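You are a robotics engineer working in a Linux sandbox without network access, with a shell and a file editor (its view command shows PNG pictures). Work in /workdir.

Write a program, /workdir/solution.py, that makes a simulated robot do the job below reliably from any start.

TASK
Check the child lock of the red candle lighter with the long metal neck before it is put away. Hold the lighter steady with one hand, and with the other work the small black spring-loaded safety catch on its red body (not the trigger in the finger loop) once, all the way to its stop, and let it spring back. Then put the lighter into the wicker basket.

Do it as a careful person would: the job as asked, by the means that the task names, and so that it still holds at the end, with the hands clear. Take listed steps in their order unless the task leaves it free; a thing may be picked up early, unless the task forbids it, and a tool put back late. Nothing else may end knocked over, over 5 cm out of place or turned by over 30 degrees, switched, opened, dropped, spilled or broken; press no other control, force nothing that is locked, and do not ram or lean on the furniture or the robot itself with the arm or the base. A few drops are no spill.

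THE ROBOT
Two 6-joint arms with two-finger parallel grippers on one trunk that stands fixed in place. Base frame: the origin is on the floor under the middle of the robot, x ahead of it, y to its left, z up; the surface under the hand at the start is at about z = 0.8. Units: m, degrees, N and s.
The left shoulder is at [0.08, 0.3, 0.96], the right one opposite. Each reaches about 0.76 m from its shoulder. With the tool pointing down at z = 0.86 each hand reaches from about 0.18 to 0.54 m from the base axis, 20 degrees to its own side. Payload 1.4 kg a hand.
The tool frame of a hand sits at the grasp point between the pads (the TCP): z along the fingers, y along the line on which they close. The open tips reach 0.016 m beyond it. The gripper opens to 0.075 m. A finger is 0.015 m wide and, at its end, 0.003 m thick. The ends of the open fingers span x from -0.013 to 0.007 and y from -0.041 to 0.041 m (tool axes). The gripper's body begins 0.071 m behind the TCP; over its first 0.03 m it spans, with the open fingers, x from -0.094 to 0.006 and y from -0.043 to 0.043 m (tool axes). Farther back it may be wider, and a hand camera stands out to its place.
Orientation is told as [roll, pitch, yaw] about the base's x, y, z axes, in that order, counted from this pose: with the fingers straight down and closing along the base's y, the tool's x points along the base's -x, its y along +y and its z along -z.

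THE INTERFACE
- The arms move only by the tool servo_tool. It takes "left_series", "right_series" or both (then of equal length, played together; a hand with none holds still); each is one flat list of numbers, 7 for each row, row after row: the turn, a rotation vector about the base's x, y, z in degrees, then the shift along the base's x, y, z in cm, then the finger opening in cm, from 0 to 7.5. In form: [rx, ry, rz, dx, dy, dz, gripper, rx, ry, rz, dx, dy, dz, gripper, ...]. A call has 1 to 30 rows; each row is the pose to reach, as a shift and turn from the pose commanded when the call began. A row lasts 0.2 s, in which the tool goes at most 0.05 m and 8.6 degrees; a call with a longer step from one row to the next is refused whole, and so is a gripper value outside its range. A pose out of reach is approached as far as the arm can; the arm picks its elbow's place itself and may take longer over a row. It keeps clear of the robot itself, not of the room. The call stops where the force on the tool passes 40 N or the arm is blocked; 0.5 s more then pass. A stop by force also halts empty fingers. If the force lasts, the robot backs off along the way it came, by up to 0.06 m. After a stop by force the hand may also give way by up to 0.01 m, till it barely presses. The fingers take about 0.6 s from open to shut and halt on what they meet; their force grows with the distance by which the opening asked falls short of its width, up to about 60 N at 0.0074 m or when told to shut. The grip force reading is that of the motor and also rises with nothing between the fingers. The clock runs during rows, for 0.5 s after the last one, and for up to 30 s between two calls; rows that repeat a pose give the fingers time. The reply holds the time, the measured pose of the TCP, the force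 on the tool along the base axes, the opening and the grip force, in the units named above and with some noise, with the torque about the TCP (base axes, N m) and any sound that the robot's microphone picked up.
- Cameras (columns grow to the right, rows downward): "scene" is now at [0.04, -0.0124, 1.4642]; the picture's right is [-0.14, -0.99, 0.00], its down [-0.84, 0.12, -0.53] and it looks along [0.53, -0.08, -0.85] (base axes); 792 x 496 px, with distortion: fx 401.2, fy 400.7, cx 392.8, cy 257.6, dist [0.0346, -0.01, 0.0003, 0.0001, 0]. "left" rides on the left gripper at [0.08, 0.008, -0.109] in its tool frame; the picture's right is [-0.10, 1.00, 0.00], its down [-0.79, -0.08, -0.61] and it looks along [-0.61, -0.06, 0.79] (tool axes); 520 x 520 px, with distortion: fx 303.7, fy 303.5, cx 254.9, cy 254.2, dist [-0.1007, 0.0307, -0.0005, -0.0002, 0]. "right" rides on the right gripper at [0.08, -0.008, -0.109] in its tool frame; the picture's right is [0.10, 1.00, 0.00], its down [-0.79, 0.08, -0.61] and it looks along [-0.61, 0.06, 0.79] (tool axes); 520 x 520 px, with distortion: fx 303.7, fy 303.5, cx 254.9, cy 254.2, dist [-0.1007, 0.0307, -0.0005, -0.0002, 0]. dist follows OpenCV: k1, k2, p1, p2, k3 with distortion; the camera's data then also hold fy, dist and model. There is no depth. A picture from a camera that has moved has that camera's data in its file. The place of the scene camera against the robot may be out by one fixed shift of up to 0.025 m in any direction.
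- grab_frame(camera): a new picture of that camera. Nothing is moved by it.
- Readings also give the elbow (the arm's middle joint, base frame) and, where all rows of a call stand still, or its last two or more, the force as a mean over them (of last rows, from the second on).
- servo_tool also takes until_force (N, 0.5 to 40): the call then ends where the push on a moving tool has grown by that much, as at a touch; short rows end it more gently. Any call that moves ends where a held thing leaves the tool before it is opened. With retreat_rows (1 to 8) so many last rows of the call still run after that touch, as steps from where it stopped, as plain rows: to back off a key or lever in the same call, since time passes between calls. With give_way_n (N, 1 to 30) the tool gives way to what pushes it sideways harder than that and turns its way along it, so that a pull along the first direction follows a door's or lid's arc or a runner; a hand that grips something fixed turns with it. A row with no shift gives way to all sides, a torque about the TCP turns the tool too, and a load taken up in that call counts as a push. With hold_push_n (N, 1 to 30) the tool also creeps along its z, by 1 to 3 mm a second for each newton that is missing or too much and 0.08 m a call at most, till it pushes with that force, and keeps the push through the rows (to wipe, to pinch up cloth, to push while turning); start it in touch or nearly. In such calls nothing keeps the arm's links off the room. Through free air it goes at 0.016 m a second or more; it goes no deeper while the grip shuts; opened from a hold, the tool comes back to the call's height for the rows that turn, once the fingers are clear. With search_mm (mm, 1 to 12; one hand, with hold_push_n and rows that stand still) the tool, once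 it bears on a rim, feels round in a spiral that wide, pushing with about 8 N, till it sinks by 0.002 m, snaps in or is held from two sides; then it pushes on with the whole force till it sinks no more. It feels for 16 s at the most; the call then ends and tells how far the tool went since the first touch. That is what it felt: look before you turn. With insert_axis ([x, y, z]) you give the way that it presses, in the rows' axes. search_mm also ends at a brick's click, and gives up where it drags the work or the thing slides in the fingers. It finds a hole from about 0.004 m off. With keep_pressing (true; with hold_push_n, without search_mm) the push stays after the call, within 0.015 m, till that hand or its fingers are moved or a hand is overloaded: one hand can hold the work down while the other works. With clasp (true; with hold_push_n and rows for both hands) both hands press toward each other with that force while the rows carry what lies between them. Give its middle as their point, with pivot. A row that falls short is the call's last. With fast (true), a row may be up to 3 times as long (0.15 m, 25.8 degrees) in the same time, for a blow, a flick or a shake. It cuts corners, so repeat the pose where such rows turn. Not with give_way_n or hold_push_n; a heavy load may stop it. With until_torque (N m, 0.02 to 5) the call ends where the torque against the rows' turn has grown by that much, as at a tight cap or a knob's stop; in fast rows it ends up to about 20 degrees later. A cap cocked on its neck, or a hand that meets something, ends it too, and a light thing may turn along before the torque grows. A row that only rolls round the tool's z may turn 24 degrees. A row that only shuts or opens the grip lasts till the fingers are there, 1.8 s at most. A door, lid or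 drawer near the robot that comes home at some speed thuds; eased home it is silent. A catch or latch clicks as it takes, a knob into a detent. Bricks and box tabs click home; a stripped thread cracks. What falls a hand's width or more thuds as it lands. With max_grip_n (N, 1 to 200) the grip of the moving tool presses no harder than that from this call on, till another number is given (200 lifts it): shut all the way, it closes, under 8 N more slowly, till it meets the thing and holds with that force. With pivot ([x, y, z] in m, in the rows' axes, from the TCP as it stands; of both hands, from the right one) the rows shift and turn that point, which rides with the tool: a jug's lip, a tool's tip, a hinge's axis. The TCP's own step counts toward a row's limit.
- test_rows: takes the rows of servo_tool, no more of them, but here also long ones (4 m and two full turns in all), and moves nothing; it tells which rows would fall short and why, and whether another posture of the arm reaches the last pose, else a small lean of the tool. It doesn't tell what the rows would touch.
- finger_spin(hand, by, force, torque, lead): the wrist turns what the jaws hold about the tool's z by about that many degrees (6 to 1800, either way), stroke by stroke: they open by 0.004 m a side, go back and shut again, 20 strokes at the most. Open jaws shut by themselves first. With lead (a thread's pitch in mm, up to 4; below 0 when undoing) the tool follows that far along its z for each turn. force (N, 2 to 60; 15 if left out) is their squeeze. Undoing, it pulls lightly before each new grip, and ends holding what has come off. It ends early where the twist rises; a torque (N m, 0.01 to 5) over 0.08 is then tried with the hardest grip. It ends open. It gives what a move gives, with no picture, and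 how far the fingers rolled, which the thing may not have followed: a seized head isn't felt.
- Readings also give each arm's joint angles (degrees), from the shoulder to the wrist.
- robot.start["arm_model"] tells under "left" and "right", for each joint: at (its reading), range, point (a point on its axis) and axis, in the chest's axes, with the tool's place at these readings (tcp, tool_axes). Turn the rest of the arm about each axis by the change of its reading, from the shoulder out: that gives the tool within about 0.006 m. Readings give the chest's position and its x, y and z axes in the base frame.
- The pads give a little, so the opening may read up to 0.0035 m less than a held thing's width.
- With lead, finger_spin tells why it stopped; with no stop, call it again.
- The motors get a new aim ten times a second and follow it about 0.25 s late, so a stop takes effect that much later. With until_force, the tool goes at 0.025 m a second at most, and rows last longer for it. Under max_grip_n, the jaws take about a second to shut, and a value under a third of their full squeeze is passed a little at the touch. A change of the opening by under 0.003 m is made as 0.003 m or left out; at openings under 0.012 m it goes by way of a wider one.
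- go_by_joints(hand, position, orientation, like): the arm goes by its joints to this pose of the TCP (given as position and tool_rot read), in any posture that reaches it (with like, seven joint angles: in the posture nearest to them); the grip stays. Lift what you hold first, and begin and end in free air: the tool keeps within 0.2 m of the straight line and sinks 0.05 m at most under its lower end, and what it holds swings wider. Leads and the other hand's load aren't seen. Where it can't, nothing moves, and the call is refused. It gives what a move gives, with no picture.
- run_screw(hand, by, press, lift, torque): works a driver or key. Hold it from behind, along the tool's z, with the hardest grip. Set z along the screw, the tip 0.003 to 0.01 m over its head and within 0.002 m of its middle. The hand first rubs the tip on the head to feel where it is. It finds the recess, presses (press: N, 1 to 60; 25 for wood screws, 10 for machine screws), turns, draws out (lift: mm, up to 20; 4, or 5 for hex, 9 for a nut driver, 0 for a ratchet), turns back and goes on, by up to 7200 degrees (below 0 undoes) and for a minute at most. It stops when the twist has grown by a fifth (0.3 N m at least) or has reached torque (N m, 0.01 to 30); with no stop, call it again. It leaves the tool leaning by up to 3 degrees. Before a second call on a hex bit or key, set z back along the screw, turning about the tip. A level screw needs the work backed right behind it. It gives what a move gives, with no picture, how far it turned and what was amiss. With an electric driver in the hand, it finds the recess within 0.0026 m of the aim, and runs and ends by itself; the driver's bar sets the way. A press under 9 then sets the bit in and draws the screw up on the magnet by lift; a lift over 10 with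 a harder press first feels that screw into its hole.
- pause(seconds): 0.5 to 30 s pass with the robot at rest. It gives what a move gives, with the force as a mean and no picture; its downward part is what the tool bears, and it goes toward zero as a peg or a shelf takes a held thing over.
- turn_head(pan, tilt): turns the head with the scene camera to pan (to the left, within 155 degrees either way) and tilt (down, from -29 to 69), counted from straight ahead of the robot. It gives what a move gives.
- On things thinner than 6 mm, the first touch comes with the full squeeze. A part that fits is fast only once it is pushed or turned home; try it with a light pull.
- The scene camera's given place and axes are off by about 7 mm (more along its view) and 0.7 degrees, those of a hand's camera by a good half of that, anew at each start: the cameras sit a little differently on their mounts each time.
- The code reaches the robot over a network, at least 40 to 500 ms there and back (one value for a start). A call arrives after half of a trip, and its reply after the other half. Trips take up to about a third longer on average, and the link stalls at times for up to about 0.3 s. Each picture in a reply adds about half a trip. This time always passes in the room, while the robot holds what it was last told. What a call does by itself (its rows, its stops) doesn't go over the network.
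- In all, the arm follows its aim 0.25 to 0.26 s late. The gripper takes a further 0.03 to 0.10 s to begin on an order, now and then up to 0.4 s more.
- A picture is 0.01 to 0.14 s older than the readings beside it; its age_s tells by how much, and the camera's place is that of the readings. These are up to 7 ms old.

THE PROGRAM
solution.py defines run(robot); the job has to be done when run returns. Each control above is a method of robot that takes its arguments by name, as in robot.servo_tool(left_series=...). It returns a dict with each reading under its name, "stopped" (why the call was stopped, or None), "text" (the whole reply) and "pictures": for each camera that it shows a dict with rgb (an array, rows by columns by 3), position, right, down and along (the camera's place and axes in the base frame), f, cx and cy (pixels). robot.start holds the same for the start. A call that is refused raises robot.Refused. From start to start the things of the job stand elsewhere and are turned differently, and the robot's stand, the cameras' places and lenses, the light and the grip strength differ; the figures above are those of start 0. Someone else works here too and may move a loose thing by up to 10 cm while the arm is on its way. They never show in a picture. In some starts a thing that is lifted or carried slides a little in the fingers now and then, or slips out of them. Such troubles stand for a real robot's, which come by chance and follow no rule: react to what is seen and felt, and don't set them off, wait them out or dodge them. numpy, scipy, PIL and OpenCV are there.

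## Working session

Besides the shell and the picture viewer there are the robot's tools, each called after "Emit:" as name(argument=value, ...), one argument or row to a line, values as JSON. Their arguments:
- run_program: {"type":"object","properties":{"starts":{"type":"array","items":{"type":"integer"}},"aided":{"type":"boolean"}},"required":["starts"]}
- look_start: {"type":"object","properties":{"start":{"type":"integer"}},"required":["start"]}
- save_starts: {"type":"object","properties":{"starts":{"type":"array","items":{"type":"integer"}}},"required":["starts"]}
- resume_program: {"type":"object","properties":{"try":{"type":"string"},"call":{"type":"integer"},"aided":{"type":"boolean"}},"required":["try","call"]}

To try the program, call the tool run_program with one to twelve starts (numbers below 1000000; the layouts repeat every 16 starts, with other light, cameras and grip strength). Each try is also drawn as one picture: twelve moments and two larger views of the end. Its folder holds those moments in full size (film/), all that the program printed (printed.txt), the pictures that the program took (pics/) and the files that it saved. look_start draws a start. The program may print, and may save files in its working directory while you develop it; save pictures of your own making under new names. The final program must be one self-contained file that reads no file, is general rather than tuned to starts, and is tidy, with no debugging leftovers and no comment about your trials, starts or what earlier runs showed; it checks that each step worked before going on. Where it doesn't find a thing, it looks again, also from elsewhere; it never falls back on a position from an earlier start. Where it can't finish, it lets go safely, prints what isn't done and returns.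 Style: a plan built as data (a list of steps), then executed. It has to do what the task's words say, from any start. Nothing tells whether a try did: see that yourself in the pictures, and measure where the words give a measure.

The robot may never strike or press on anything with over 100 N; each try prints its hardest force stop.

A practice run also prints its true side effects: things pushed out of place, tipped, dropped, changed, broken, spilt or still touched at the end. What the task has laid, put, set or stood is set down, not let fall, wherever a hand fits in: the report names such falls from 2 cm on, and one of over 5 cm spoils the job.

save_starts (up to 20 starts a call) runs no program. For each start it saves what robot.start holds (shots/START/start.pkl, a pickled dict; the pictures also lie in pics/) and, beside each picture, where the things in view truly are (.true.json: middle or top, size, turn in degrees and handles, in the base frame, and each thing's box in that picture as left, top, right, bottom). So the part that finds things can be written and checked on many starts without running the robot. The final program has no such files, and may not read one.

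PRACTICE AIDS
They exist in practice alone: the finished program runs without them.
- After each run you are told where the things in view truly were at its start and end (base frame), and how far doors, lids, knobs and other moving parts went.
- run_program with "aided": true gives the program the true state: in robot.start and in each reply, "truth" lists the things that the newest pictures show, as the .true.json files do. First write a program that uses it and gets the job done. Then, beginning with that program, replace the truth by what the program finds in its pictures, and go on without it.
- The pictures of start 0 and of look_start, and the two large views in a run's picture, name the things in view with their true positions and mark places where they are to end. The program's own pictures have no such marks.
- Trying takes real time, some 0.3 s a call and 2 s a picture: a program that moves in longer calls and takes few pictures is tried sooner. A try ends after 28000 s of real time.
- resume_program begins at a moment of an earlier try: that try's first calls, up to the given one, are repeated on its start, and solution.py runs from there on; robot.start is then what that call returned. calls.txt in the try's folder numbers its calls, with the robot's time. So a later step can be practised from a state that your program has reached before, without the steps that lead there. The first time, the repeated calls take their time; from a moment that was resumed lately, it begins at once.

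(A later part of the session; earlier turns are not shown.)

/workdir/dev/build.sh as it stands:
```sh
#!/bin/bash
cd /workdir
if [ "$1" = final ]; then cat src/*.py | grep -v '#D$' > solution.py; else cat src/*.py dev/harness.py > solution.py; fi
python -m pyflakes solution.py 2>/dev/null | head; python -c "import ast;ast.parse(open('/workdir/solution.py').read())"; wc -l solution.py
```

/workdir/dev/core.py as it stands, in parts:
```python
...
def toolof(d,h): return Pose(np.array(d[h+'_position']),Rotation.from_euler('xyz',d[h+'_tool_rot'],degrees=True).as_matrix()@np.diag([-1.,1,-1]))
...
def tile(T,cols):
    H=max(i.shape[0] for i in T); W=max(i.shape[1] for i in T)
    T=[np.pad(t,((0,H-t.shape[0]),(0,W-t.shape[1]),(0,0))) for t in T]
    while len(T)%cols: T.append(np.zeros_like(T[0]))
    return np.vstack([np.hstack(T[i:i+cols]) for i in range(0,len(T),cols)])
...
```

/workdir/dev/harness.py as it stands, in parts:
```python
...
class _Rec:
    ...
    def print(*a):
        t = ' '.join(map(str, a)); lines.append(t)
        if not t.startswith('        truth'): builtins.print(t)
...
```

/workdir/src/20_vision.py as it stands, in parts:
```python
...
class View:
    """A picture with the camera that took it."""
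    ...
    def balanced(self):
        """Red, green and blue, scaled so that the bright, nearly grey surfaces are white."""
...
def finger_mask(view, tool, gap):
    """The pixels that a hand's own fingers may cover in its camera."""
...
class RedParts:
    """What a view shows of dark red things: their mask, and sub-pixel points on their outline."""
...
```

```bash
cd /workdir && dev/build.sh && cat dev/lg.py dev/pv.py dev/core.py
```

```text
1180 solution.py
exec(open('/workdir/dev/core.py').read())
run=sys.argv[1]; st,log=pickle.load(open(run+'/log.pkl','rb'))
for k in range(int(sys.argv[2]),int(sys.argv[3])+1):
    (n,kw),r=log[k-1]
    if n=='servo_tool':
        h='left' if 'left_series' in kw else 'right'; rows=np.reshape(kw[h+'_series'],(-1,7))
        print(k,h,len(rows),rows[-1].round(1),{a:b for a,b in kw.items() if 'series' not in a},'t',r['time_s'],r[h+'_position'],r[h+'_tool_rot'],'F',r[h+'_wrist_force'],'gap',r[h+'_finger_gap'],r[h+'_finger_force'],r['stopped'] or '')
exec(open('/workdir/dev/core.py').read())
run=sys.argv[1]; st,log=pickle.load(open(run+'/log.pkl','rb')); T=[]
cols=int(sys.argv[2]); sc=float(sys.argv[3]); crop=None
for a in sys.argv[4:]:
    if ',' in a: crop=list(map(int,a.split(','))); continue
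    (n,kw),r=log[int(a)-1]; c=list(r['pictures'].values())[0]; im=c['rgb'][:,:,::-1]
    if crop: im=im[crop[1]:crop[3],crop[0]:crop[2]]
    im=cv2.resize(im,None,fx=sc,fy=sc,interpolation=cv2.INTER_CUBIC if sc>1 else cv2.INTER_AREA); cv2.putText(im,a,(4,16),0,0.6,(0,255,255),2); T.append(im)
cv2.imwrite('/workdir/dev/a.png',tile(T,cols))
import glob,pickle,json,time,sys
for _f in sorted(glob.glob('/workdir/src/[1-8]*.py')): exec(compile(open(_f).read(),_f,'exec'))
def toolof(d,h): return Pose(np.array(d[h+'_position']),Rotation.from_euler('xyz',d[h+'_tool_rot'],degrees=True).as_matrix()@np.diag([-1.,1,-1]))
def shot(i): return pickle.load(open(f'/workdir/shots/{i}/start.pkl','rb')),{o['name']:o for o in json.load(open(f'/workdir/shots/{i}/pics/000_scene.true.json'))['things']}
def truepose(o): 
    P=Pose.level(*o['centre'][:2],0.8105,np.radians(o['yaw'])); return Pose(P.outer([-0.017,0.0135,0]),P.R)
def tile(T,cols):
    H=max(i.shape[0] for i in T); W=max(i.shape[1] for i in T)
    T=[np.pad(t,((0,H-t.shape[0]),(0,W-t.shape[1]),(0,0))) for t in T]
    while len(T)%cols: T.append(np.zeros_like(T[0]))
    return np.vstack([np.hstack(T[i:i+cols]) for i in range(0,len(T),cols)])
np.set_printoptions(precision=4,suppress=True,linewidth=200)
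def logpics(run):
    st,log=pickle.load(open(run+'/log.pkl','rb')); last=dict(st); out=[]
    for tag,r in log:
        last={**last,**r}
        for n,c in r.get('pictures',{}).items(): out.append((n,c,last))
    return st,out
def overlay(red,S,pivot,scale=3,slide=0.0,pad=25):
    v=red.view; Tn=turn(S.twist); o=S.pose.inner(pivot+Tn@(v.pose.p-pivot))
    box=np.array(list(itertools.product((-0.11, 0.01), (-0.045, 0.02), (-0.01, 0.02))))
    uv=v.project(pivot+(S.pose.outer(box)-pivot)@Tn); lo=np.clip(uv.min(0)-pad,0,None).astype(int); hi=np.minimum(uv.max(0)+pad,v.rgb.shape[1::-1]).astype(int)
    im=cv2.resize(v.rgb[lo[1]:hi[1],lo[0]:hi[0],::-1].astype(np.uint8),None,fx=scale,fy=scale,interpolation=cv2.INTER_CUBIC)
    yy,xx=np.mgrid[:im.shape[0],:im.shape[1]]; px=np.stack([(xx+.5)/scale-.5+lo[0],(yy+.5)/scale-.5+lo[1]],-1).reshape(-1,2)
    r=v.rays(px)@Tn.T@S.pose.R
    c=CATCH_CENTRE+[slide,0,0]
    for f,cen,sp,col in ((red_parts_distance,np.zeros(3),0.011,(0,255,0)),(lambda q:box_distance(q-c,CATCH_HALF,CATCH_ROUNDING),c,0.004,(0,255,255))):
        m=(nearest_approach(f,o,r,cen,sp)<0).reshape(xx.shape); im[m^ndimage.binary_erosion(m)]=col
    h=cv2.resize(red.hidden[lo[1]:hi[1],lo[0]:hi[0]].astype(np.uint8),None,fx=scale,fy=scale,interpolation=0)>0; im[h^ndimage.binary_erosion(h)]=(255,128,0)
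    p,b=red.outline(np.ones_like(red.mask))
    for q,bb in zip(p,b):
        x,y=np.round((q-lo+.5)*scale-.5).astype(int)
        if 0<=x<im.shape[1] and 0<=y<im.shape[0]: im[y,x]=(255,0,0) if bb>0.8 else (255,255,255)
    return im
```

Emit:
run_program(
  starts=[0,3,6,7],
  aided=true,
)

```text
start 0: the program ran to its end; ended at 119 s after 61 calls; force stops 0; side effects: none; picture: runs/010_start0/film.png
truly, at the start (base frame, m): candle lighter middle [0.341, 0.056, 0.81], turned 101.0 degrees; lighter safety button middle [0.337, 0.006, 0.823], slid to -0.0 (shut 0.0, open 0.012); wicker basket middle [0.67, 0.03, 0.865], turned 90.0 degrees; candle snuffer middle [0.452, -0.4, 0.824], turned 0.0 degrees; sponge middle [0.62, -0.32, 0.816]; first table drawer middle [0.504, 0.417, 0.682], slid to 0.0 (shut 0.0, open 0.34); drinking glass middle [0.6, -0.5, 0.855], turned 0.0 degrees; stylus middle [0.643, 0.42, 0.805], turned 8.0 degrees; lighter trigger middle [0.36, 0.009, 0.81], slid to -0.0 (shut 0.0, open 0.008); third table drawer middle [0.504, -0.527, 0.682], slid to 0.0 (shut 0.0, open 0.34); second table drawer middle [0.504, -0.055, 0.682], slid to 0.0 (shut 0.0, open 0.34); lid middle [0.63, 0.6, 0.848], turned -80.0 degrees; clay mask jar middle [0.63, 0.6, 0.825], turned -80.0 degrees; screw-top bubble bath bottle middle [0.79, -0.27, 0.891], turned -90.0 degrees; makeup brush middle [0.69, 0.515, 0.816], turned 4.0 degrees; lid middle [0.79, -0.27, 0.978], turned -90.0 degrees
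truly, at the end (base frame, m): candle lighter middle [0.404, 0.051, 0.81], turned 104.0 degrees; lighter safety button middle [0.403, 0.0, 0.823], slid to -0.0 (shut 0.0, open 0.012); wicker basket middle [0.67, 0.03, 0.865], turned 90.0 degrees; candle snuffer middle [0.452, -0.4, 0.824], turned 0.0 degrees; sponge middle [0.62, -0.32, 0.816]; first table drawer middle [0.504, 0.417, 0.682], slid to 0.0 (shut 0.0, open 0.34); drinking glass middle [0.6, -0.5, 0.855], turned 0.0 degrees; stylus middle [0.643, 0.42, 0.805], turned 8.0 degrees; lighter trigger middle [0.425, 0.004, 0.81], slid to -0.0 (shut 0.0, open 0.008); third table drawer middle [0.504, -0.527, 0.682], slid to 0.0 (shut 0.0, open 0.34); second table drawer middle [0.504, -0.055, 0.682], slid to 0.0 (shut 0.0, open 0.34); makeup brush middle [0.69, 0.515, 0.816], turned 4.0 degrees
truly, parts that move: lighter safety button slides from 0 (shut) to 12 (open) mm: -0 at the start, -0 to 12 on the way, -0 at the end; first table drawer slides from 0 (shut) to 340 (open) mm: 0 at the start, 0 to 0 on the way, 0 at the end; lighter trigger slides from 0 (shut) to 8 (open) mm: -0 at the start, -0 to -0 on the way, -0 at the end; third table drawer slides from 0 (shut) to 340 (open) mm: 0 at the start, 0 to 0 on the way, 0 at the end; second table drawer slides from 0 (shut) to 340 (open) mm: 0 at the start, 0 to 0 on the way, 0 at the end
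put the lighter into the basket: the lighter has moved
put the lighter into the basket: the lighter has moved
put the lighter into the basket: the lighter has moved
not done: put the lighter into the basket

start 3: the program ran to its end; ended at 154 s after 84 calls; force stops 0; side effects: none; picture: runs/010_start3/film.png
truly, at the start (base frame, m): candle lighter middle [0.313, -0.056, 0.81], turned 94.0 degrees; lighter safety button middle [0.303, -0.106, 0.823], slid to -0.0 (shut 0.0, open 0.012); wicker basket middle [0.57, -0.07, 0.865], turned 90.0 degrees; stylus middle [0.543, 0.32, 0.805], turned 8.0 degrees; first table drawer middle [0.404, 0.317, 0.682], slid to 0.0 (shut 0.0, open 0.34); lighter trigger middle [0.325, -0.106, 0.81], slid to -0.0 (shut 0.0, open 0.008); candle snuffer middle [0.352, -0.5, 0.824], turned 0.0 degrees; lid middle [0.53, 0.5, 0.848], turned -80.0 degrees; clay mask jar middle [0.53, 0.5, 0.825], turned -80.0 degrees; sponge middle [0.52, -0.42, 0.816]; makeup brush middle [0.59, 0.415, 0.816], turned 4.0 degrees; second table drawer middle [0.404, -0.155, 0.682], slid to 0.0 (shut 0.0, open 0.34); drinking glass middle [0.5, -0.6, 0.855], turned 0.0 degrees; screw-top bubble bath bottle middle [0.69, -0.37, 0.891], turned -90.0 degrees; third table drawer middle [0.404, -0.627, 0.682], slid to 0.0 (shut 0.0, open 0.34); candle lid middle [0.75, 0.13, 0.806], turned 0.0 degrees
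truly, at the end (base frame, m): candle lighter middle [0.592, -0.073, 0.818], turned 93.0 degrees; lighter safety button middle [0.581, -0.122, 0.831], slid to -0.0 (shut 0.0, open 0.012); wicker basket middle [0.57, -0.07, 0.865], turned 90.0 degrees; candle snuffer middle [0.352, -0.5, 0.824], turned 0.0 degrees; sponge middle [0.52, -0.42, 0.816]; stylus middle [0.543, 0.32, 0.805], turned 8.0 degrees; first table drawer middle [0.404, 0.317, 0.682], slid to 0.0 (shut 0.0, open 0.34); lid middle [0.53, 0.5, 0.848], turned -80.0 degrees; second table drawer middle [0.404, -0.155, 0.682], slid to 0.0 (shut 0.0, open 0.34); makeup brush middle [0.59, 0.415, 0.816], turned 4.0 degrees; drinking glass middle [0.5, -0.6, 0.855], turned 0.0 degrees; lid middle [0.69, -0.37, 0.978], turned -90.0 degrees; lighter trigger middle [0.603, -0.123, 0.818], slid to -0.0 (shut 0.0, open 0.008); screw-top bubble bath bottle middle [0.69, -0.37, 0.891], turned -90.0 degrees; third table drawer middle [0.404, -0.627, 0.682], slid to 0.0 (shut 0.0, open 0.34)
truly, parts that move: lighter safety button slides from 0 (shut) to 12 (open) mm: -0 at the start, -0 to 12 on the way, -0 at the end; first table drawer slides from 0 (shut) to 340 (open) mm: 0 at the start, 0 to 0 on the way, 0 at the end; lighter trigger slides from 0 (shut) to 8 (open) mm: -0 at the start, -0 to -0 on the way, -0 at the end; second table drawer slides from 0 (shut) to 340 (open) mm: 0 at the start, 0 to 0 on the way, 0 at the end; third table drawer slides from 0 (shut) to 340 (open) mm: 0 at the start, 0 to 0 on the way, 0 at the end
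check the child lock: the lighter isn't where it was last seen

start 6: the program ran to its end; ended at 126 s after 75 calls; force stops 0; side effects: none; picture: runs/010_start6/film.png
truly, at the start (base frame, m): candle lighter middle [0.358, -0.074, 0.81], turned 76.0 degrees; lighter safety button middle [0.334, -0.119, 0.823], slid to -0.0 (shut 0.0, open 0.012); wicker basket middle [0.617, -0.044, 0.865], turned 93.0 degrees; candle snuffer middle [0.452, -0.45, 0.824], turned 0.0 degrees; lighter trigger middle [0.355, -0.125, 0.81], slid to -0.0 (shut 0.0, open 0.008); sponge middle [0.62, -0.37, 0.816]; first table drawer middle [0.504, 0.367, 0.682], slid to 0.0 (shut 0.0, open 0.34); stylus middle [0.643, 0.37, 0.805], turned 8.0 degrees; second table drawer middle [0.504, -0.105, 0.682], slid to 0.0 (shut 0.0, open 0.34); drinking glass middle [0.6, -0.55, 0.855], turned 0.0 degrees; lid middle [0.63, 0.55, 0.848], turned -80.0 degrees; clay mask jar middle [0.63, 0.55, 0.825], turned -80.0 degrees; third table drawer middle [0.504, -0.577, 0.682], slid to 0.0 (shut 0.0, open 0.34); screw-top bubble bath bottle middle [0.79, -0.32, 0.891], turned -90.0 degrees; lid middle [0.79, -0.32, 0.978], turned -90.0 degrees
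truly, at the end (base frame, m): candle lighter middle [0.656, -0.059, 0.818], turned 98.0 degrees; lighter safety button middle [0.65, -0.109, 0.831], slid to -0.0 (shut 0.0, open 0.012); wicker basket middle [0.617, -0.044, 0.865], turned 93.0 degrees; candle snuffer middle [0.452, -0.45, 0.824], turned 0.0 degrees; first table drawer middle [0.504, 0.367, 0.682], slid to 0.0 (shut 0.0, open 0.34); sponge middle [0.62, -0.37, 0.816]; stylus middle [0.643, 0.37, 0.805], turned 8.0 degrees; drinking glass middle [0.6, -0.55, 0.855], turned 0.0 degrees; lid middle [0.63, 0.55, 0.848], turned -80.0 degrees; second table drawer middle [0.504, -0.105, 0.682], slid to 0.0 (shut 0.0, open 0.34); clay mask jar middle [0.63, 0.55, 0.825], turned -80.0 degrees; third table drawer middle [0.504, -0.577, 0.682], slid to 0.0 (shut 0.0, open 0.34); lighter trigger middle [0.672, -0.107, 0.818], slid to -0.0 (shut 0.0, open 0.008); makeup brush middle [0.69, 0.465, 0.816], turned 4.0 degrees
truly, parts that move: lighter safety button slides from 0 (shut) to 12 (open) mm: -0 at the start, -0 to 12 on the way, -0 at the end; lighter trigger slides from 0 (shut) to 8 (open) mm: -0 at the start, -0 to -0 on the way, -0 at the end; first table drawer slides from 0 (shut) to 340 (open) mm: 0 at the start, 0 to 0 on the way, 0 at the end; second table drawer slides from 0 (shut) to 340 (open) mm: 0 at the start, 0 to 0 on the way, 0 at the end; third table drawer slides from 0 (shut) to 340 (open) mm: 0 at the start, 0 to 0 on the way, 0 at the end
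      STOP 44 stopped in row 3 (right hand): the held thing left the tool; the commanded pose is now the measured one
put the lighter into the basket: the right arm was stopped: stopped in row 3 (right hand): the held thing left the tool; the commanded pose is now the measured one

start 7: the program ran to its end; ended at 134 s after 72 calls; force stops 0; side effects: none; picture: runs/010_start7/film.png
truly, at the start (base frame, m): candle lighter middle [0.311, 0.109, 0.81], turned -68.0 degrees; lighter safety button middle [0.305, 0.16, 0.823], slid to -0.0 (shut 0.0, open 0.012); wicker basket middle [0.62, -0.02, 0.865], turned 90.0 degrees; candle snuffer middle [0.402, -0.45, 0.824], turned 0.0 degrees; sponge middle [0.57, -0.37, 0.816]; lighter trigger middle [0.283, 0.153, 0.81], slid to -0.0 (shut 0.0, open 0.008); first table drawer middle [0.454, 0.367, 0.682], slid to 0.0 (shut 0.0, open 0.34); stylus middle [0.593, 0.37, 0.805], turned 8.0 degrees; second table drawer middle [0.454, -0.105, 0.682], slid to 0.0 (shut 0.0, open 0.34); drinking glass middle [0.55, -0.55, 0.855], turned 0.0 degrees; lid middle [0.58, 0.55, 0.848], turned -80.0 degrees; clay mask jar middle [0.58, 0.55, 0.825], turned -80.0 degrees; makeup brush middle [0.64, 0.465, 0.816], turned 4.0 degrees; screw-top bubble bath bottle middle [0.74, -0.32, 0.891], turned -90.0 degrees; third table drawer middle [0.454, -0.577, 0.682], slid to 0.0 (shut 0.0, open 0.34); lid middle [0.74, -0.32, 0.978], turned -90.0 degrees
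truly, at the end (base frame, m): candle lighter middle [0.339, 0.045, 0.81], turned -71.0 degrees; lighter safety button middle [0.335, 0.096, 0.823], slid to -0.0 (shut 0.0, open 0.012); wicker basket middle [0.62, -0.02, 0.865], turned 90.0 degrees; candle snuffer middle [0.402, -0.45, 0.824], turned 0.0 degrees; lighter trigger middle [0.314, 0.09, 0.81], slid to -0.0 (shut 0.0, open 0.008); sponge middle [0.57, -0.37, 0.816]; first table drawer middle [0.454, 0.367, 0.682], slid to 0.0 (shut 0.0, open 0.34); stylus middle [0.593, 0.37, 0.805], turned 8.0 degrees; drinking glass middle [0.55, -0.55, 0.855], turned 0.0 degrees; lid middle [0.58, 0.55, 0.848], turned -80.0 degrees; clay mask jar middle [0.58, 0.55, 0.825], turned -80.0 degrees; second table drawer middle [0.454, -0.105, 0.682], slid to 0.0 (shut 0.0, open 0.34); third table drawer middle [0.454, -0.577, 0.682], slid to 0.0 (shut 0.0, open 0.34); makeup brush middle [0.64, 0.465, 0.816], turned 4.0 degrees; lid middle [0.74, -0.32, 0.978], turned -90.0 degrees; screw-top bubble bath bottle middle [0.74, -0.32, 0.891], turned -90.0 degrees
truly, parts that move: lighter safety button slides from 0 (shut) to 12 (open) mm: -0 at the start, -0 to 12 on the way, -0 at the end; lighter trigger slides from 0 (shut) to 8 (open) mm: -0 at the start, -0 to -0 on the way, -0 at the end; first table drawer slides from 0 (shut) to 340 (open) mm: 0 at the start, 0 to 0 on the way, 0 at the end; second table drawer slides from 0 (shut) to 340 (open) mm: 0 at the start, 0 to 0 on the way, 0 at the end; third table drawer slides from 0 (shut) to 340 (open) mm: 0 at the start, 0 to 0 on the way, 0 at the end
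check the child lock: the lighter isn't where it was last seen
put the lighter into the basket: the lighter has moved
put the lighter into the basket: the lighter has moved
put the lighter into the basket: the lighter has moved
not done: put the lighter into the basket
```

```bash
cd /workdir && for s in 0 3 6 7; do echo "#### $s"; cat runs/010_start$s/dbg.txt | cut -c1-200; done
```

```text
#### 0
[0] == survey
        truth 1 -0.0 -0.0 [0.341, 0.056, 0.81] 101.0 0
[1] survey None lighter [0.333 0.045 0.81 ] 101.2 basket [0.674 0.036 0.8  ] 90.3 edge 0.299
[1] == make_room
[1] check left slack 27
[1] == hold
[4] first sight left q 0.90 offset [-3.3 -9.1 -3. ] twist [-0.7 -1.8  0.7]
[6] sight left q 0.80 offset [ 1.066 -0.959  0.133] twist [-0.6 -1.8  0.7] tip [114.4  -0.1   9.5]
[8] touch True [-0.5  0.9  3.3] F [1.4, -0.8, 0.4]
[10] gap 0.0071
[10] == reach_catch
        truth 12 -0.0 -0.0 [0.337, 0.055, 0.811] 100.0 0
[12] first sight right q 0.99 offset [-8.7 11.1  3.1] twist [-1.3  1.7  3.9]
[14] sight right q 0.94 offset [-2.6  1.9  1.5] twist [-1.5  2.4  4. ] tip [-22.1  -4.7  27.6]
[16] sight right q 0.98 offset [-0.286 -0.15   0.132] twist [-1.6  2.6  4. ] tip [-21.3   1.2  20.8]
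[19] sight right q 0.95 offset [-0.058  0.427  0.114] twist [-1.7  2.9  4. ] tip [-20.9   0.3   9.2]
[19] touch [-0.906  0.292  0.227] lean [0.635 0.521 0.067] F [2.3, 0.9, 0.8]
[19] == work_catch
[20] sight right q 0.93 offset [-0.004  0.039 -0.026] twist [-1.7  2.9  4. ] tip [-20.9   0.3   9.3]
[20] catch 0.2 gap 0.054 grip 0.1
[23] sight right q 0.92 offset [0.349 0.169 0.057] twist [-1.7  2.8  4. ] tip [-19.9   0.2   8.1]
[23] catch 0.2 gap 0.044 grip 0.1
        truth 25 0.012 -0.0 [0.337, 0.055, 0.811] 100.0 0
[25] sight right q 0.95 offset [-0.  -1.7  0.2] twist [-1.7  2.6  4. ] tip [-13.3   0.3   9. ]
[25] catch 12.2 gap 0.0277 grip 26.4
[27] sight right q 0.94 offset [ 0.273 -0.344 -0.03 ] twist [-1.6  2.4  4.1] tip [-13.5   0.    8.9]
[27] catch 12.2 gap 0.0276 grip 35.6
        truth 29 -0.0 -0.0 [0.337, 0.056, 0.81] 100.0 0
[29] sight right q 0.93 offset [-0.5  2.4 -0.4] twist [-1.9  2.9  4. ] tip [-23.4   0.5   9.7]
[29] catch 0.4 gap 0.0535 grip 0.0
[29] == release
[33] == park
[34] == survey
        truth 35 -0.0 -0.0 [0.337, 0.055, 0.81] 100.0 0
[35] survey None lighter [0.325 0.035 0.81 ] 100.2 basket [0.67  0.027 0.8  ] 90.2 edge 0.296
[35] == pick_up
[37] first sight right q 1.00 offset [-10.6   9.5   4.4] twist [-1.7  1.9  4.6]
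        truth 39 -0.0 -0.0 [0.404, 0.051, 0.81] 104.0 0
[39] sight right q 0.05 offset [ 13.5 -11.9   0.4] twist [-1.4  1.9  3.9] tip [30.6 10.1  4.8]
put the lighter into the basket: the lighter has moved
[41] == park
[41] == survey
[42] survey None lighter [0.383 0.039 0.81 ] 104.2 basket [0.659 0.036 0.8  ] 90.4 edge 0.286
[42] == pick_up
[44] first sight left q 0.87 offset [10.8 -6.3  1.4] twist [-2.1 -1.6  0.6]
[46] sight left q 0.88 offset [ 1.5  3.2 -0.5] twist [-1.7 -1.4  0.7] tip [25.3  2.4  6. ]
[48] touch True [-4.  -0.3  1.4] F [1.5, -1.2, 0.6]
put the lighter into the basket: the lighter has moved
[51] == park
[51] == survey
[52] survey None lighter [0.394 0.033 0.81 ] 104.1 basket [0.67 0.03 0.8 ] 90.3 edge 0.297
[52] == pick_up
[54] first sight left q 0.88 offset [-0.6  2.2  2.6] twist [-2.  -1.2  0.6]
[56] sight left q 0.83 offset [ 1.3  1.5 -0.4] twist [-1.7 -1.   0.7] tip [23.9  1.   7.8]
[58] touch True [-2.7  1.2  0.5] F [2.1, -3.3, 0.6]
put the lighter into the basket: the lighter has moved
not done: put the lighter into the basket
#### 3
[0] == survey
        truth 1 -0.0 -0.0 [0.313, -0.056, 0.81] 94.0 0
[1] survey None lighter [ 0.311 -0.08   0.81 ] 93.9 basket [ 0.581 -0.078  0.8  ] 90.3 edge 0.208
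[1] == make_room
[1] check left slack 28
[1] == hold
        truth 4 -0.0 -0.0 [0.376, -0.067, 0.81] 96.0 0
[4] first sight left q 0.91 offset [ 58.1 -65.6   4.7] twist [5.1 0.5 0.5]
check the child lock: the lighter isn't where it was last seen
[5] == survey
[6] survey None lighter [ 0.374 -0.091  0.81 ] 96.3 basket [ 0.581 -0.078  0.8  ] 90.4 edge 0.210
[6] == make_room
[6] check left slack -14
[8] first sight left q 0.92 offset [-14.9 -12.   10.3] twist [4.5 1.  1.8]
[10] sight left q 0.75 offset [-1.3 -4.6 -0.9] twist [4.4 1.  1.8] tip [57.  -2.4 -0.9]
[12] sight left q 0.57 offset [ 0.5 -2.6 -1.3] twist [4.2 1.1 1.9] tip [52.5  0.6  7.1]
[14] touch True [-0.169  0.045 -0.033] F [-1.4, 2.6, 0.4]
[16] gap 0.0076
        truth 23 -0.0 -0.0 [0.334, -0.06, 0.81] 90.0 0
[23] survey None lighter [ 0.316 -0.094  0.81 ] 89.8 basket [ 0.566 -0.09   0.8  ] 90.5 edge 0.193
[23] check left slack 28
[23] == hold
[25] first sight left q 0.82 offset [ 0.3 -9.3  7.8] twist [5.6 5.1 1.9]
[27] sight left q 0.77 offset [ 2.3 -1.1  3.1] twist [4.7 5.3 1.7] tip [114.1   3.4  -4.9]
[28] touch True [-2.4  3.3  5.3] F [1.5, -1.3, 1.5]
[30] gap 0.0076
[30] == reach_catch
        truth 32 -0.0 -0.0 [0.331, -0.06, 0.81] 89.0 0
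[32] first sight right q 1.00 offset [ -3.   35.8 -11. ] twist [-1.8 -0.4  0.2]
[34] sight right q 0.96 offset [-1.5  1.3 -0.1] twist [-2.2 -0.   0.2] tip [-24.4  -1.   28.2]
[36] sight right q 1.00 offset [-0.249  0.32   0.701] twist [-2.3  0.2  0.1] tip [-18.5  -3.2  24.9]
[38] sight right q 0.98 offset [ 0.212 -0.126 -0.244] twist [-2.3  0.3  0.1] tip [-20.9   2.   21.1]
        truth 41 -0.0 -0.0 [0.331, -0.06, 0.81] 90.0 0
[41] sight right q 0.94 offset [ 0.656 -0.103 -0.155] twist [-2.5  0.4  0.1] tip [-19.6   0.8   9. ]
[41] touch [0.374 0.85  0.013] lean [ 0.003 -0.45  -0.098] F [1.2, -0.1, 0.2]
[41] == work_catch
[42] sight right q 0.94 offset [-0.044 -0.042  0.003] twist [-2.5  0.5  0.1] tip [-19.6   0.8   9. ]
[42] catch 0.6 gap 0.054 grip 0.1
[45] sight right q 0.96 offset [-0.177 -0.193 -0.157] twist [-2.4  0.4  0.1] tip [-18.6  -0.2   8.3]
[45] catch 0.4 gap 0.0439 grip 0.0
        truth 47 0.012 -0.0 [0.331, -0.06, 0.81] 89.0 0
[47] sight right q 0.95 offset [ 0.4 -1.4  0.4] twist [-2.6  0.4  0.1] tip [-13.5  -0.9   9.1]
[47] catch 12.4 gap 0.0277 grip 24.9
[49] sight right q 0.96 offset [ 0.443 -0.073  0.017] twist [-2.5  0.4  0.1] tip [-13.7  -0.    8.9]
[49] catch 12.2 gap 0.0277 grip 40.7
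        truth 51 -0.0 -0.0 [0.331, -0.059, 0.81] 90.0 0
[51] sight right q 0.94 offset [-1.   3.2 -0.6] twist [-2.4  0.5  0.1] tip [-24.    0.2   9.4]
[51] catch 0.2 gap 0.0536 grip 0.0
[51] == release
[55] == park
[56] == survey
        truth 57 -0.0 -0.0 [0.331, -0.06, 0.81] 90.0 0
[57] survey None lighter [ 0.313 -0.103  0.81 ] 89.2 basket [ 0.566 -0.1    0.8  ] 90.4 edge 0.194
[57] == pick_up
[59] first sight right q 1.00 offset [ 3.4 38.5  0.8] twist [-2.1 -0.6 -1. ]
[61] sight right q 0.98 offset [-1.159  0.88  -1.053] twist [-2.3 -1.1 -1. ] tip [13.8 -0.5  5.5]
[63] touch True [ 1.  -2.3  2.1] F [0.4, -0.4, 0.6]
[65] gap 0.0076
        truth 67 -0.0 -0.0 [0.334, -0.06, 0.842] 90.0 0
[67] load q 0.97 slid [ 0.8 -3.  -1.2] [-0.9 -1.7 -0.8] gap 0.0076
[67] == carry
[67] delivery slack 29 [-0.023 -0.016  0.029 -0.391 -0.107]
        truth 69 -0.0 -0.0 [0.54, -0.07, 0.984] 92.0 22
[69] load q 0.97 slid [-0.168  0.402  0.989] [ 0.848 -0.024  0.159] gap 0.0076
[70] == set_down
[70] delivery slack 29 [-0.023 -0.016  0.034 -0.405 -0.112]
        truth 73 -0.0 -0.0 [0.567, -0.072, 0.91] 92.0 23
[77] floor True [0.4 1.3 5.2] F [3.8, 3.1, 1.4]
        truth 78 -0.0 -0.0 [0.597, -0.072, 0.828] 91.0 23
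[78] load q 0.98 slid [-0.884 -0.319  0.794] [0.8 1.4 0.2] gap 0.0076
        truth 81 -0.0 -0.0 [0.592, -0.073, 0.818] 93.0 0
[83] == confirm
[84] survey None lighter [ 0.59  -0.185  0.81 ] -87.4 basket [ 0.569 -0.061  0.8  ] 90.4 edge 0.544
#### 6
[0] == survey
        truth 1 -0.0 -0.0 [0.358, -0.074, 0.81] 76.0 0
[1] survey None lighter [ 0.34  -0.104  0.81 ] 75.3 basket [ 0.617 -0.065  0.8  ] 93.2 edge 0.292
[1] == make_room
[1] check left slack 28
[1] == hold
[4] first sight left q 0.88 offset [ 4.  23.4 -4.7] twist [-2.4 -0.9 -1.3]
[6] sight left q 0.81 offset [-1.7 -2.9  0.7] twist [-2.4 -1.3 -1.4] tip [115.3  -1.7   0.7]
[8] touch True [1.6 1.8 3.4] F [-0.1, 0.6, 0.6]
[10] gap 0.0074
[10] == reach_catch
        truth 12 -0.0 -0.0 [0.357, -0.074, 0.811] 77.0 0
[12] first sight right q 1.00 offset [-2.4 -5.7  5.4] twist [ 1.7 -2.6 -3.3]
[14] sight right q 0.97 offset [-0.9 -0.6  1.6] twist [ 1.3 -2.3 -3.4] tip [-19.2  -1.2  23. ]
[17] sight right q 0.94 offset [ 0.201 -0.816  0.273] twist [ 0.7 -2.3 -3.5] tip [-17.4  -1.    8.4]
[17] touch [ 2.6 -1.  -0.6] lean [-0.074  0.846 -0.451] F [-2.6, -1.9, -0.3]
[17] == work_catch
[18] sight right q 0.94 offset [-0.223  0.294  0.16 ] twist [ 0.6 -2.3 -3.5] tip [-17.7  -1.2   8.2]
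[18] catch 1.0 gap 0.0541 grip 0.0
        truth 21 -0.0 -0.0 [0.357, -0.074, 0.811] 77.0 1
[21] sight right q 0.97 offset [-0.239  0.568 -0.218] twist [ 0.6 -2.  -3.5] tip [-18.   -2.    8.1]
[21] catch 1.0 gap 0.0439 grip 0.1
        truth 23 0.012 -0.0 [0.357, -0.075, 0.811] 77.0 1
[23] sight right q 0.95 offset [ 0.  -2.1  0.2] twist [ 0.8 -2.1 -3.4] tip [-13.5  -1.9   7.8]
[23] catch 12.6 gap 0.0278 grip 25.5
        truth 25 0.012 -0.0 [0.356, -0.075, 0.811] 77.0 1
[25] sight right q 0.96 offset [-0.243  0.457 -0.105] twist [ 0.9 -2.  -3.5] tip [-13.4  -1.9   7.9]
[25] catch 12.6 gap 0.0276 grip 40.8
        truth 27 -0.0 -0.0 [0.357, -0.073, 0.811] 77.0 0
[27] sight right q 0.96 offset [ 0.4  2.3 -0.3] twist [ 0.9 -2.2 -3.5] tip [-20.4  -1.1   8.7]
[27] catch 0.8 gap 0.0536 grip 0.1
[27] == release
[31] == park
[32] == survey
        truth 33 -0.0 -0.0 [0.356, -0.073, 0.81] 77.0 0
[33] survey None lighter [ 0.341 -0.08   0.81 ] 76.5 basket [ 0.62  -0.041  0.8  ] 93.2 edge 0.297
[33] == pick_up
[35] first sight right q 1.00 offset [ 5.3 -8.9 -1. ] twist [ 0.6 -1.9 -4.3]
[37] sight right q 0.98 offset [-1.114  0.205 -0.44 ] twist [-0.1 -1.  -4.3] tip [20.1 -0.9  6.4]
[39] touch True [0.6 1.  2.2] F [2.0, 1.8, 0.9]
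[41] gap 0.0071
        truth 43 -0.0 -0.0 [0.353, -0.074, 0.843] 78.0 0
[43] load q 0.94 slid [-0.8  2.7 -0.5] [-0.817 -0.157 -0.649] gap 0.0071
[43] == carry
[43] delivery slack 25 [-0.019 -0.018 -0.021 -0.498  0.121]
      STOP 44 stopped in row 3 (right hand): the held thing left the tool; the commanded pose is now the measured one
put the lighter into the basket: the right arm was stopped: stopped in row 3 (right hand): the held thing left the tool; the commanded pose is now the measured one
[46] == park
[46] == survey
        truth 47 -0.0 -0.0 [0.381, -0.06, 0.81] 81.0 0
[47] survey None lighter [ 0.372 -0.077  0.81 ] 80.4 basket [ 0.625 -0.05   0.8  ] 93.3 edge 0.304
[47] == pick_up
[49] first sight right q 1.00 offset [-0.204  0.116 -0.732] twist [-0.4 -2.  -4.9]
[51] sight right q 0.98 offset [-1.16   0.137  0.496] twist [-0.7 -1.5 -4.8] tip [21.7 -1.4  7.7]
[53] touch True [-0.3  3.7  1.1] F [0.2, -0.2, 0.0]
[55] gap 0.0071
        truth 57 -0.0 -0.0 [0.378, -0.062, 0.843] 82.0 1
[57] load q 0.95 slid [-1.2  1.3  0. ] [-0.489 -0.07  -0.55 ] gap 0.0071
[57] == carry
[57] delivery slack 25 [-0.023 -0.024 -0.023 -0.529  0.143]
        truth 59 -0.0 -0.0 [0.603, -0.074, 0.991] 96.0 34
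[59] load q 0.98 slid [ 0.6 -0.2  2.2] [ 2.4 -7.2 -0.4] gap 0.0071
[60] == set_down
[60] delivery slack 22 [-0.025 -0.038  0.113 -0.625  0.17 ]
        truth 63 -0.0 -0.0 [0.641, -0.064, 0.91] 100.0 37
[67] floor True [-11.8  -4.2  11. ] F [6.5, 2.7, 0.2]
        truth 68 -0.0 -0.0 [0.653, -0.06, 0.84] 100.0 36
[68] load q 0.88 slid [-1.6 -0.6  2.2] [2.  1.7 0.7] gap 0.0071
        truth 71 -0.0 -0.0 [0.656, -0.059, 0.818] 98.0 0
[74] == confirm
[75] survey None lighter [ 0.673 -0.186  0.81 ] -83.9 basket [ 0.625 -0.05   0.8  ] 93.2 edge 0.604
#### 7
[0] == survey
        truth 1 -0.0 -0.0 [0.311, 0.109, 0.81] -68.0 0
[1] survey None lighter [0.332 0.12  0.81 ] -68.1 basket [ 0.637 -0.029  0.8  ] 90.7 edge 0.263
[1] == make_room
[1] check right slack 28
[1] == hold
        truth 4 -0.0 -0.0 [0.334, 0.046, 0.81] -70.0 0
[4] first sight right q 0.84 offset [  0.7 -47.5   0.9] twist [-1.8 -2.2  3.6]
check the child lock: the lighter isn't where it was last seen
[5] == survey
[6] survey None lighter [0.357 0.056 0.81 ] -70.7 basket [ 0.636 -0.029  0.8  ] 90.7 edge 0.264
[6] == make_room
[6] check right slack 28
[6] == hold
[8] first sight right q 0.73 offset [-26.6  26.9  -1.9] twist [-1.6 -0.6  1.6]
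[10] sight right q 0.81 offset [ 6.3 -6.7  4.7] twist [-1.1 -1.   1.7] tip [105.2  -5.1  -3.9]
[12] sight right q 0.83 offset [ 2.5 -3.5  1.8] twist [-0.7 -1.1  1.6] tip [112.5  -6.2  -4.4]
[14] sight right q 0.84 offset [ 0.466 -0.719  0.897] twist [-0.5 -0.8  1.6] tip [114.3  -0.7   4.4]
[16] touch True [-3.2  1.8  0.9] F [0.3, -0.4, 1.8]
[18] gap 0.007
[18] == reach_catch
        truth 20 -0.0 -0.0 [0.338, 0.047, 0.811] -70.0 0
[20] first sight left q 0.79 offset [ 6.2 -6.2 -5.7] twist [ 0.8 -0.5 -1.7]
[22] sight left q 0.78 offset [-0.8 -2.2  0.1] twist [ 0.4 -0.9 -1.8] tip [-24.6   3.8  25. ]
        truth 24 -0.0 -0.0 [0.339, 0.047, 0.811] -70.0 0
[24] sight left q 0.77 offset [-0.154  0.006  0.008] twist [ 0.3 -0.9 -1.8] tip [-18.8   0.9  25. ]
        truth 27 -0.0 -0.0 [0.338, 0.047, 0.81] -71.0 0
[27] sight left q 0.83 offset [ 0.465  0.109 -0.093] twist [ 0.2 -0.7 -1.8] tip [-16.4   1.8   9.9]
[27] touch [3.6 1.8 0.9] lean [ 0.292 -0.393  0.229] F [-0.1, 0.8, 1.0]
[27] == work_catch
[28] sight left q 0.80 offset [ 0.09  -0.011  0.008] twist [ 0.2 -0.6 -1.8] tip [-16.4   1.7   9.9]
[28] catch 0.2 gap 0.054 grip 0.0
        truth 31 -0.0 -0.0 [0.339, 0.047, 0.81] -71.0 0
[31] sight left q 0.81 offset [ 0.326 -0.731 -0.714] twist [ 0.  -0.7 -1.8] tip [-18.    1.7   9.6]
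[31] catch 0.2 gap 0.044 grip 0.2
        truth 33 0.012 -0.0 [0.338, 0.047, 0.811] -71.0 0
[33] sight left q 0.81 offset [-0.695  0.993  0.791] twist [ 0.2 -0.7 -1.8] tip [-13.4   1.5   9.3]
[33] catch 12.0 gap 0.0278 grip 29.1
        truth 35 0.012 -0.0 [0.338, 0.047, 0.81] -71.0 0
[35] sight left q 0.76 offset [ 0.635 -0.349  0.027] twist [ 0.2 -0.8 -1.8] tip [-14.    1.6   9.3]
[35] catch 12.0 gap 0.0275 grip 35.8
        truth 37 -0.0 -0.0 [0.339, 0.045, 0.81] -71.0 0
[37] sight left q 0.79 offset [ 0.3 -3.  -0.5] twist [ 0.1 -0.9 -1.7] tip [-22.8   1.2  10. ]
[37] catch 0.2 gap 0.0535 grip 0.1
[37] == release
[41] == park
[42] == survey
[43] survey None lighter [0.335 0.082 0.81 ] -70.9 basket [ 0.61  -0.002  0.8  ] 90.7 edge 0.236
[43] == pick_up
[45] first sight right q 0.90 offset [  5.3 -12.3   3.5] twist [-1.  -1.4  2.5]
[47] sight right q 0.81 offset [ 0.6 -1.4 -0.6] twist [-1.5 -1.5  2.7] tip [25.1 -1.1  3.3]
[49] touch True [-1.5 -0.9  2.1] F [-4.3, -4.5, 0.7]
put the lighter into the basket: the lighter has moved
[52] == park
[52] == survey
[53] survey None lighter [0.34 0.07 0.81] -70.8 basket [ 0.615 -0.015  0.8  ] 90.6 edge 0.241
[53] == pick_up
[55] first sight right q 0.88 offset [ 0.4 -0.1  3.4] twist [-1.  -1.7  2.9]
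[57] sight right q 0.77 offset [ 0.463 -1.231  0.892] twist [-0.7 -1.2  2.9] tip [24.4  0.4  5.5]
[59] touch True [-0.1 -3.5  0. ] F [-2.4, -1.8, -0.3]
put the lighter into the basket: the lighter has moved
[62] == park
[62] == survey
[63] survey None lighter [0.34 0.07 0.81] -70.8 basket [ 0.615 -0.015  0.8  ] 90.7 edge 0.243
[63] == pick_up
[65] first sight right q 0.92 offset [-0.9 -0.1  3.4] twist [-1.1 -1.1  3. ]
[67] sight right q 0.84 offset [ 0.713 -0.98  -0.166] twist [-1.5 -1.   3.1] tip [25.5  2.2  9.1]
[69] touch True [ 0.1 -3.1  0.6] F [-1.3, -1.0, 1.1]
put the lighter into the basket: the lighter has moved
not done: put the lighter into the basket
```

```bash
cd /workdir && python dev/pv.py runs/010_start0 3 0.8 46 49 59 && cp dev/a.png dev/b.png && python dev/pv.py runs/010_start6 3 0.6 59 60 63 64 68 69 71 75
```

```text
(no output)
```

View /workdir/dev/b.png

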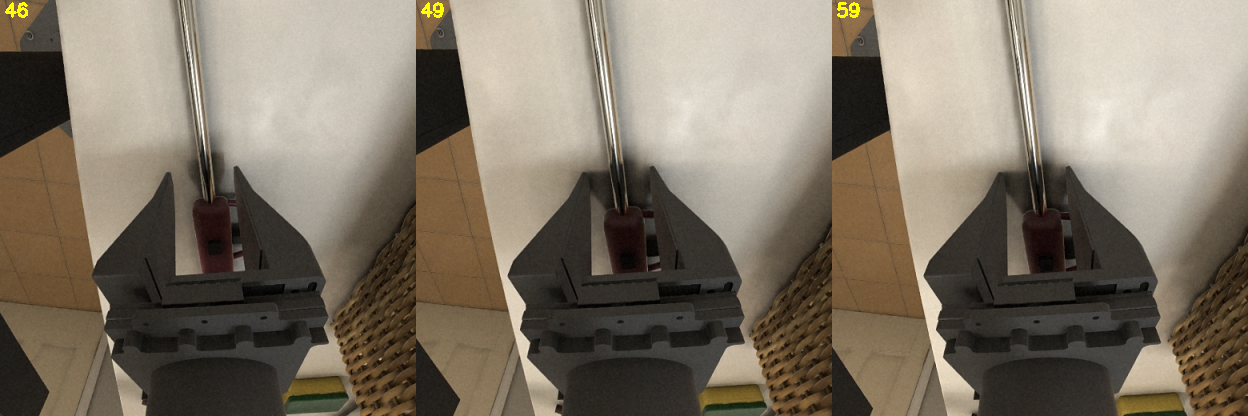

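View /workdir/dev/a.png

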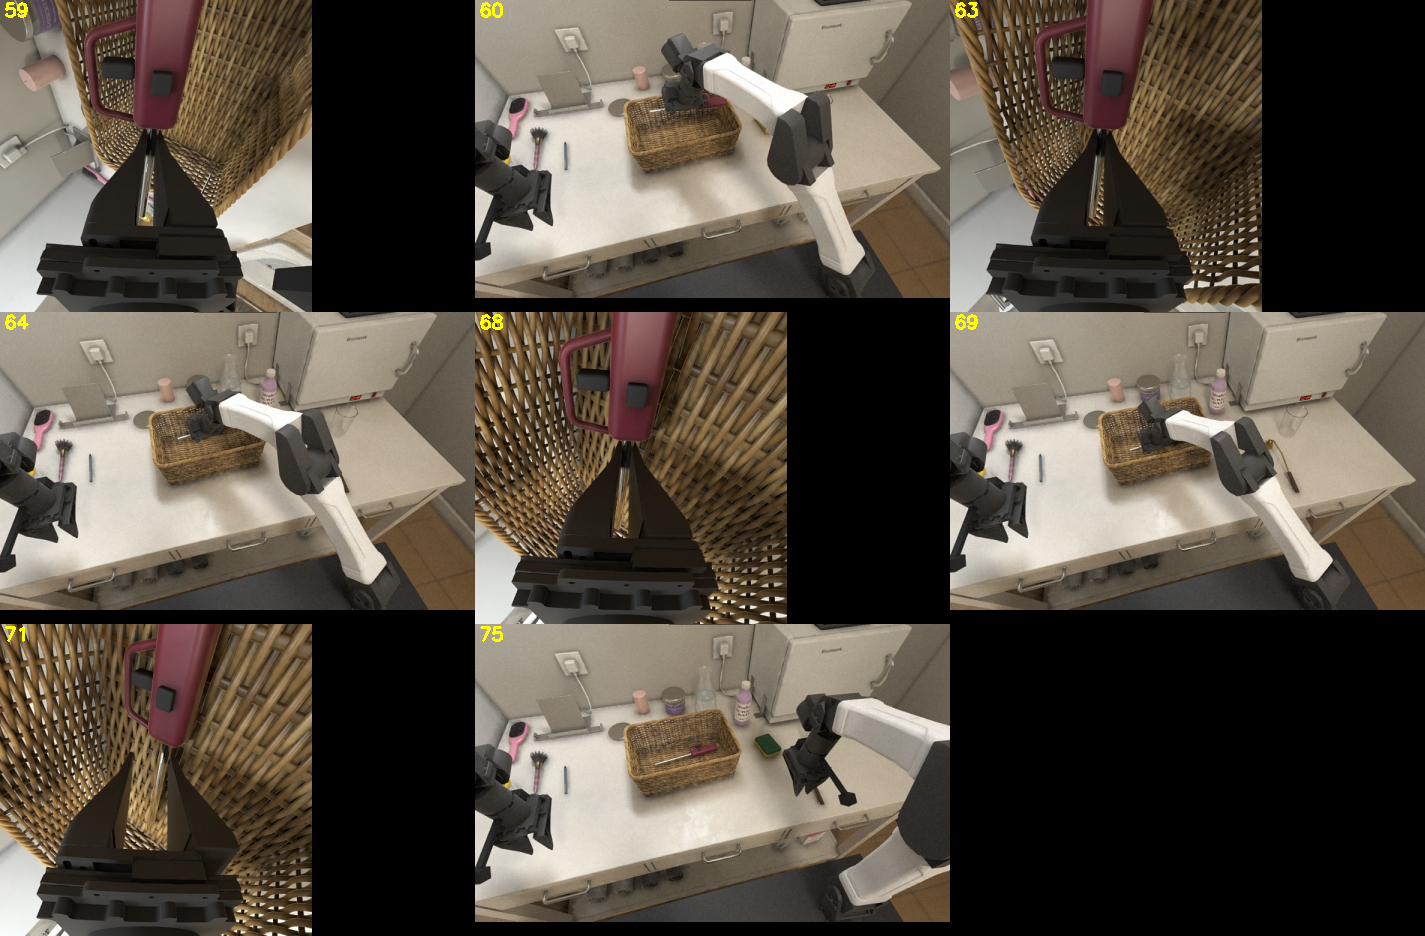

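```bash
cd /workdir && cat > dev/t1.py <<'E'
exec(open('/workdir/dev/core.py').read())
T=[]
for run,k,h in (('runs/010_start0',49,'left'),('runs/010_start0',46,'left'),('runs/010_start7',50,'right'),('runs/010_start7',47,'right')):
    st,log=pickle.load(open(run+'/log.pkl','rb'))
    r=log[k-1][1]; last={}
    for _,x in log[:k]: last.update(x)
    v=View(r['pictures'][h]); red=RedParts(v,finger_mask(v,toolof(last,h),last[h+'_finger_gap']))
    im=v.rgb[:,:,::-1].astype(np.uint8).copy()
    im=np.clip(im*2.0,0,255).astype(np.uint8)
    im[red.mask^ndimage.binary_erosion(red.mask)]=(0,255,0); im[red.hidden^ndimage.binary_erosion(red.hidden)]=(255,128,0)
    T.append(cv2.resize(im[150:400,150:380],None,fx=1.6,fy=1.6))
    b=np.array(v.balanced()); print(b[:,290,255], b[:,300,258])
cv2.imwrite('dev/a.png',tile(T,4))
E
python dev/t1.py
```

```text
[0.1204 0.0481 0.0475] [0.1154 0.0442 0.0465]
[0.1824 0.0776 0.0833] [0.1307 0.0607 0.0613]
[0.1537 0.0921 0.0822] [0.1977 0.1214 0.1167]
[0.2315 0.1273 0.1283] [0.284  0.1364 0.1565]
```

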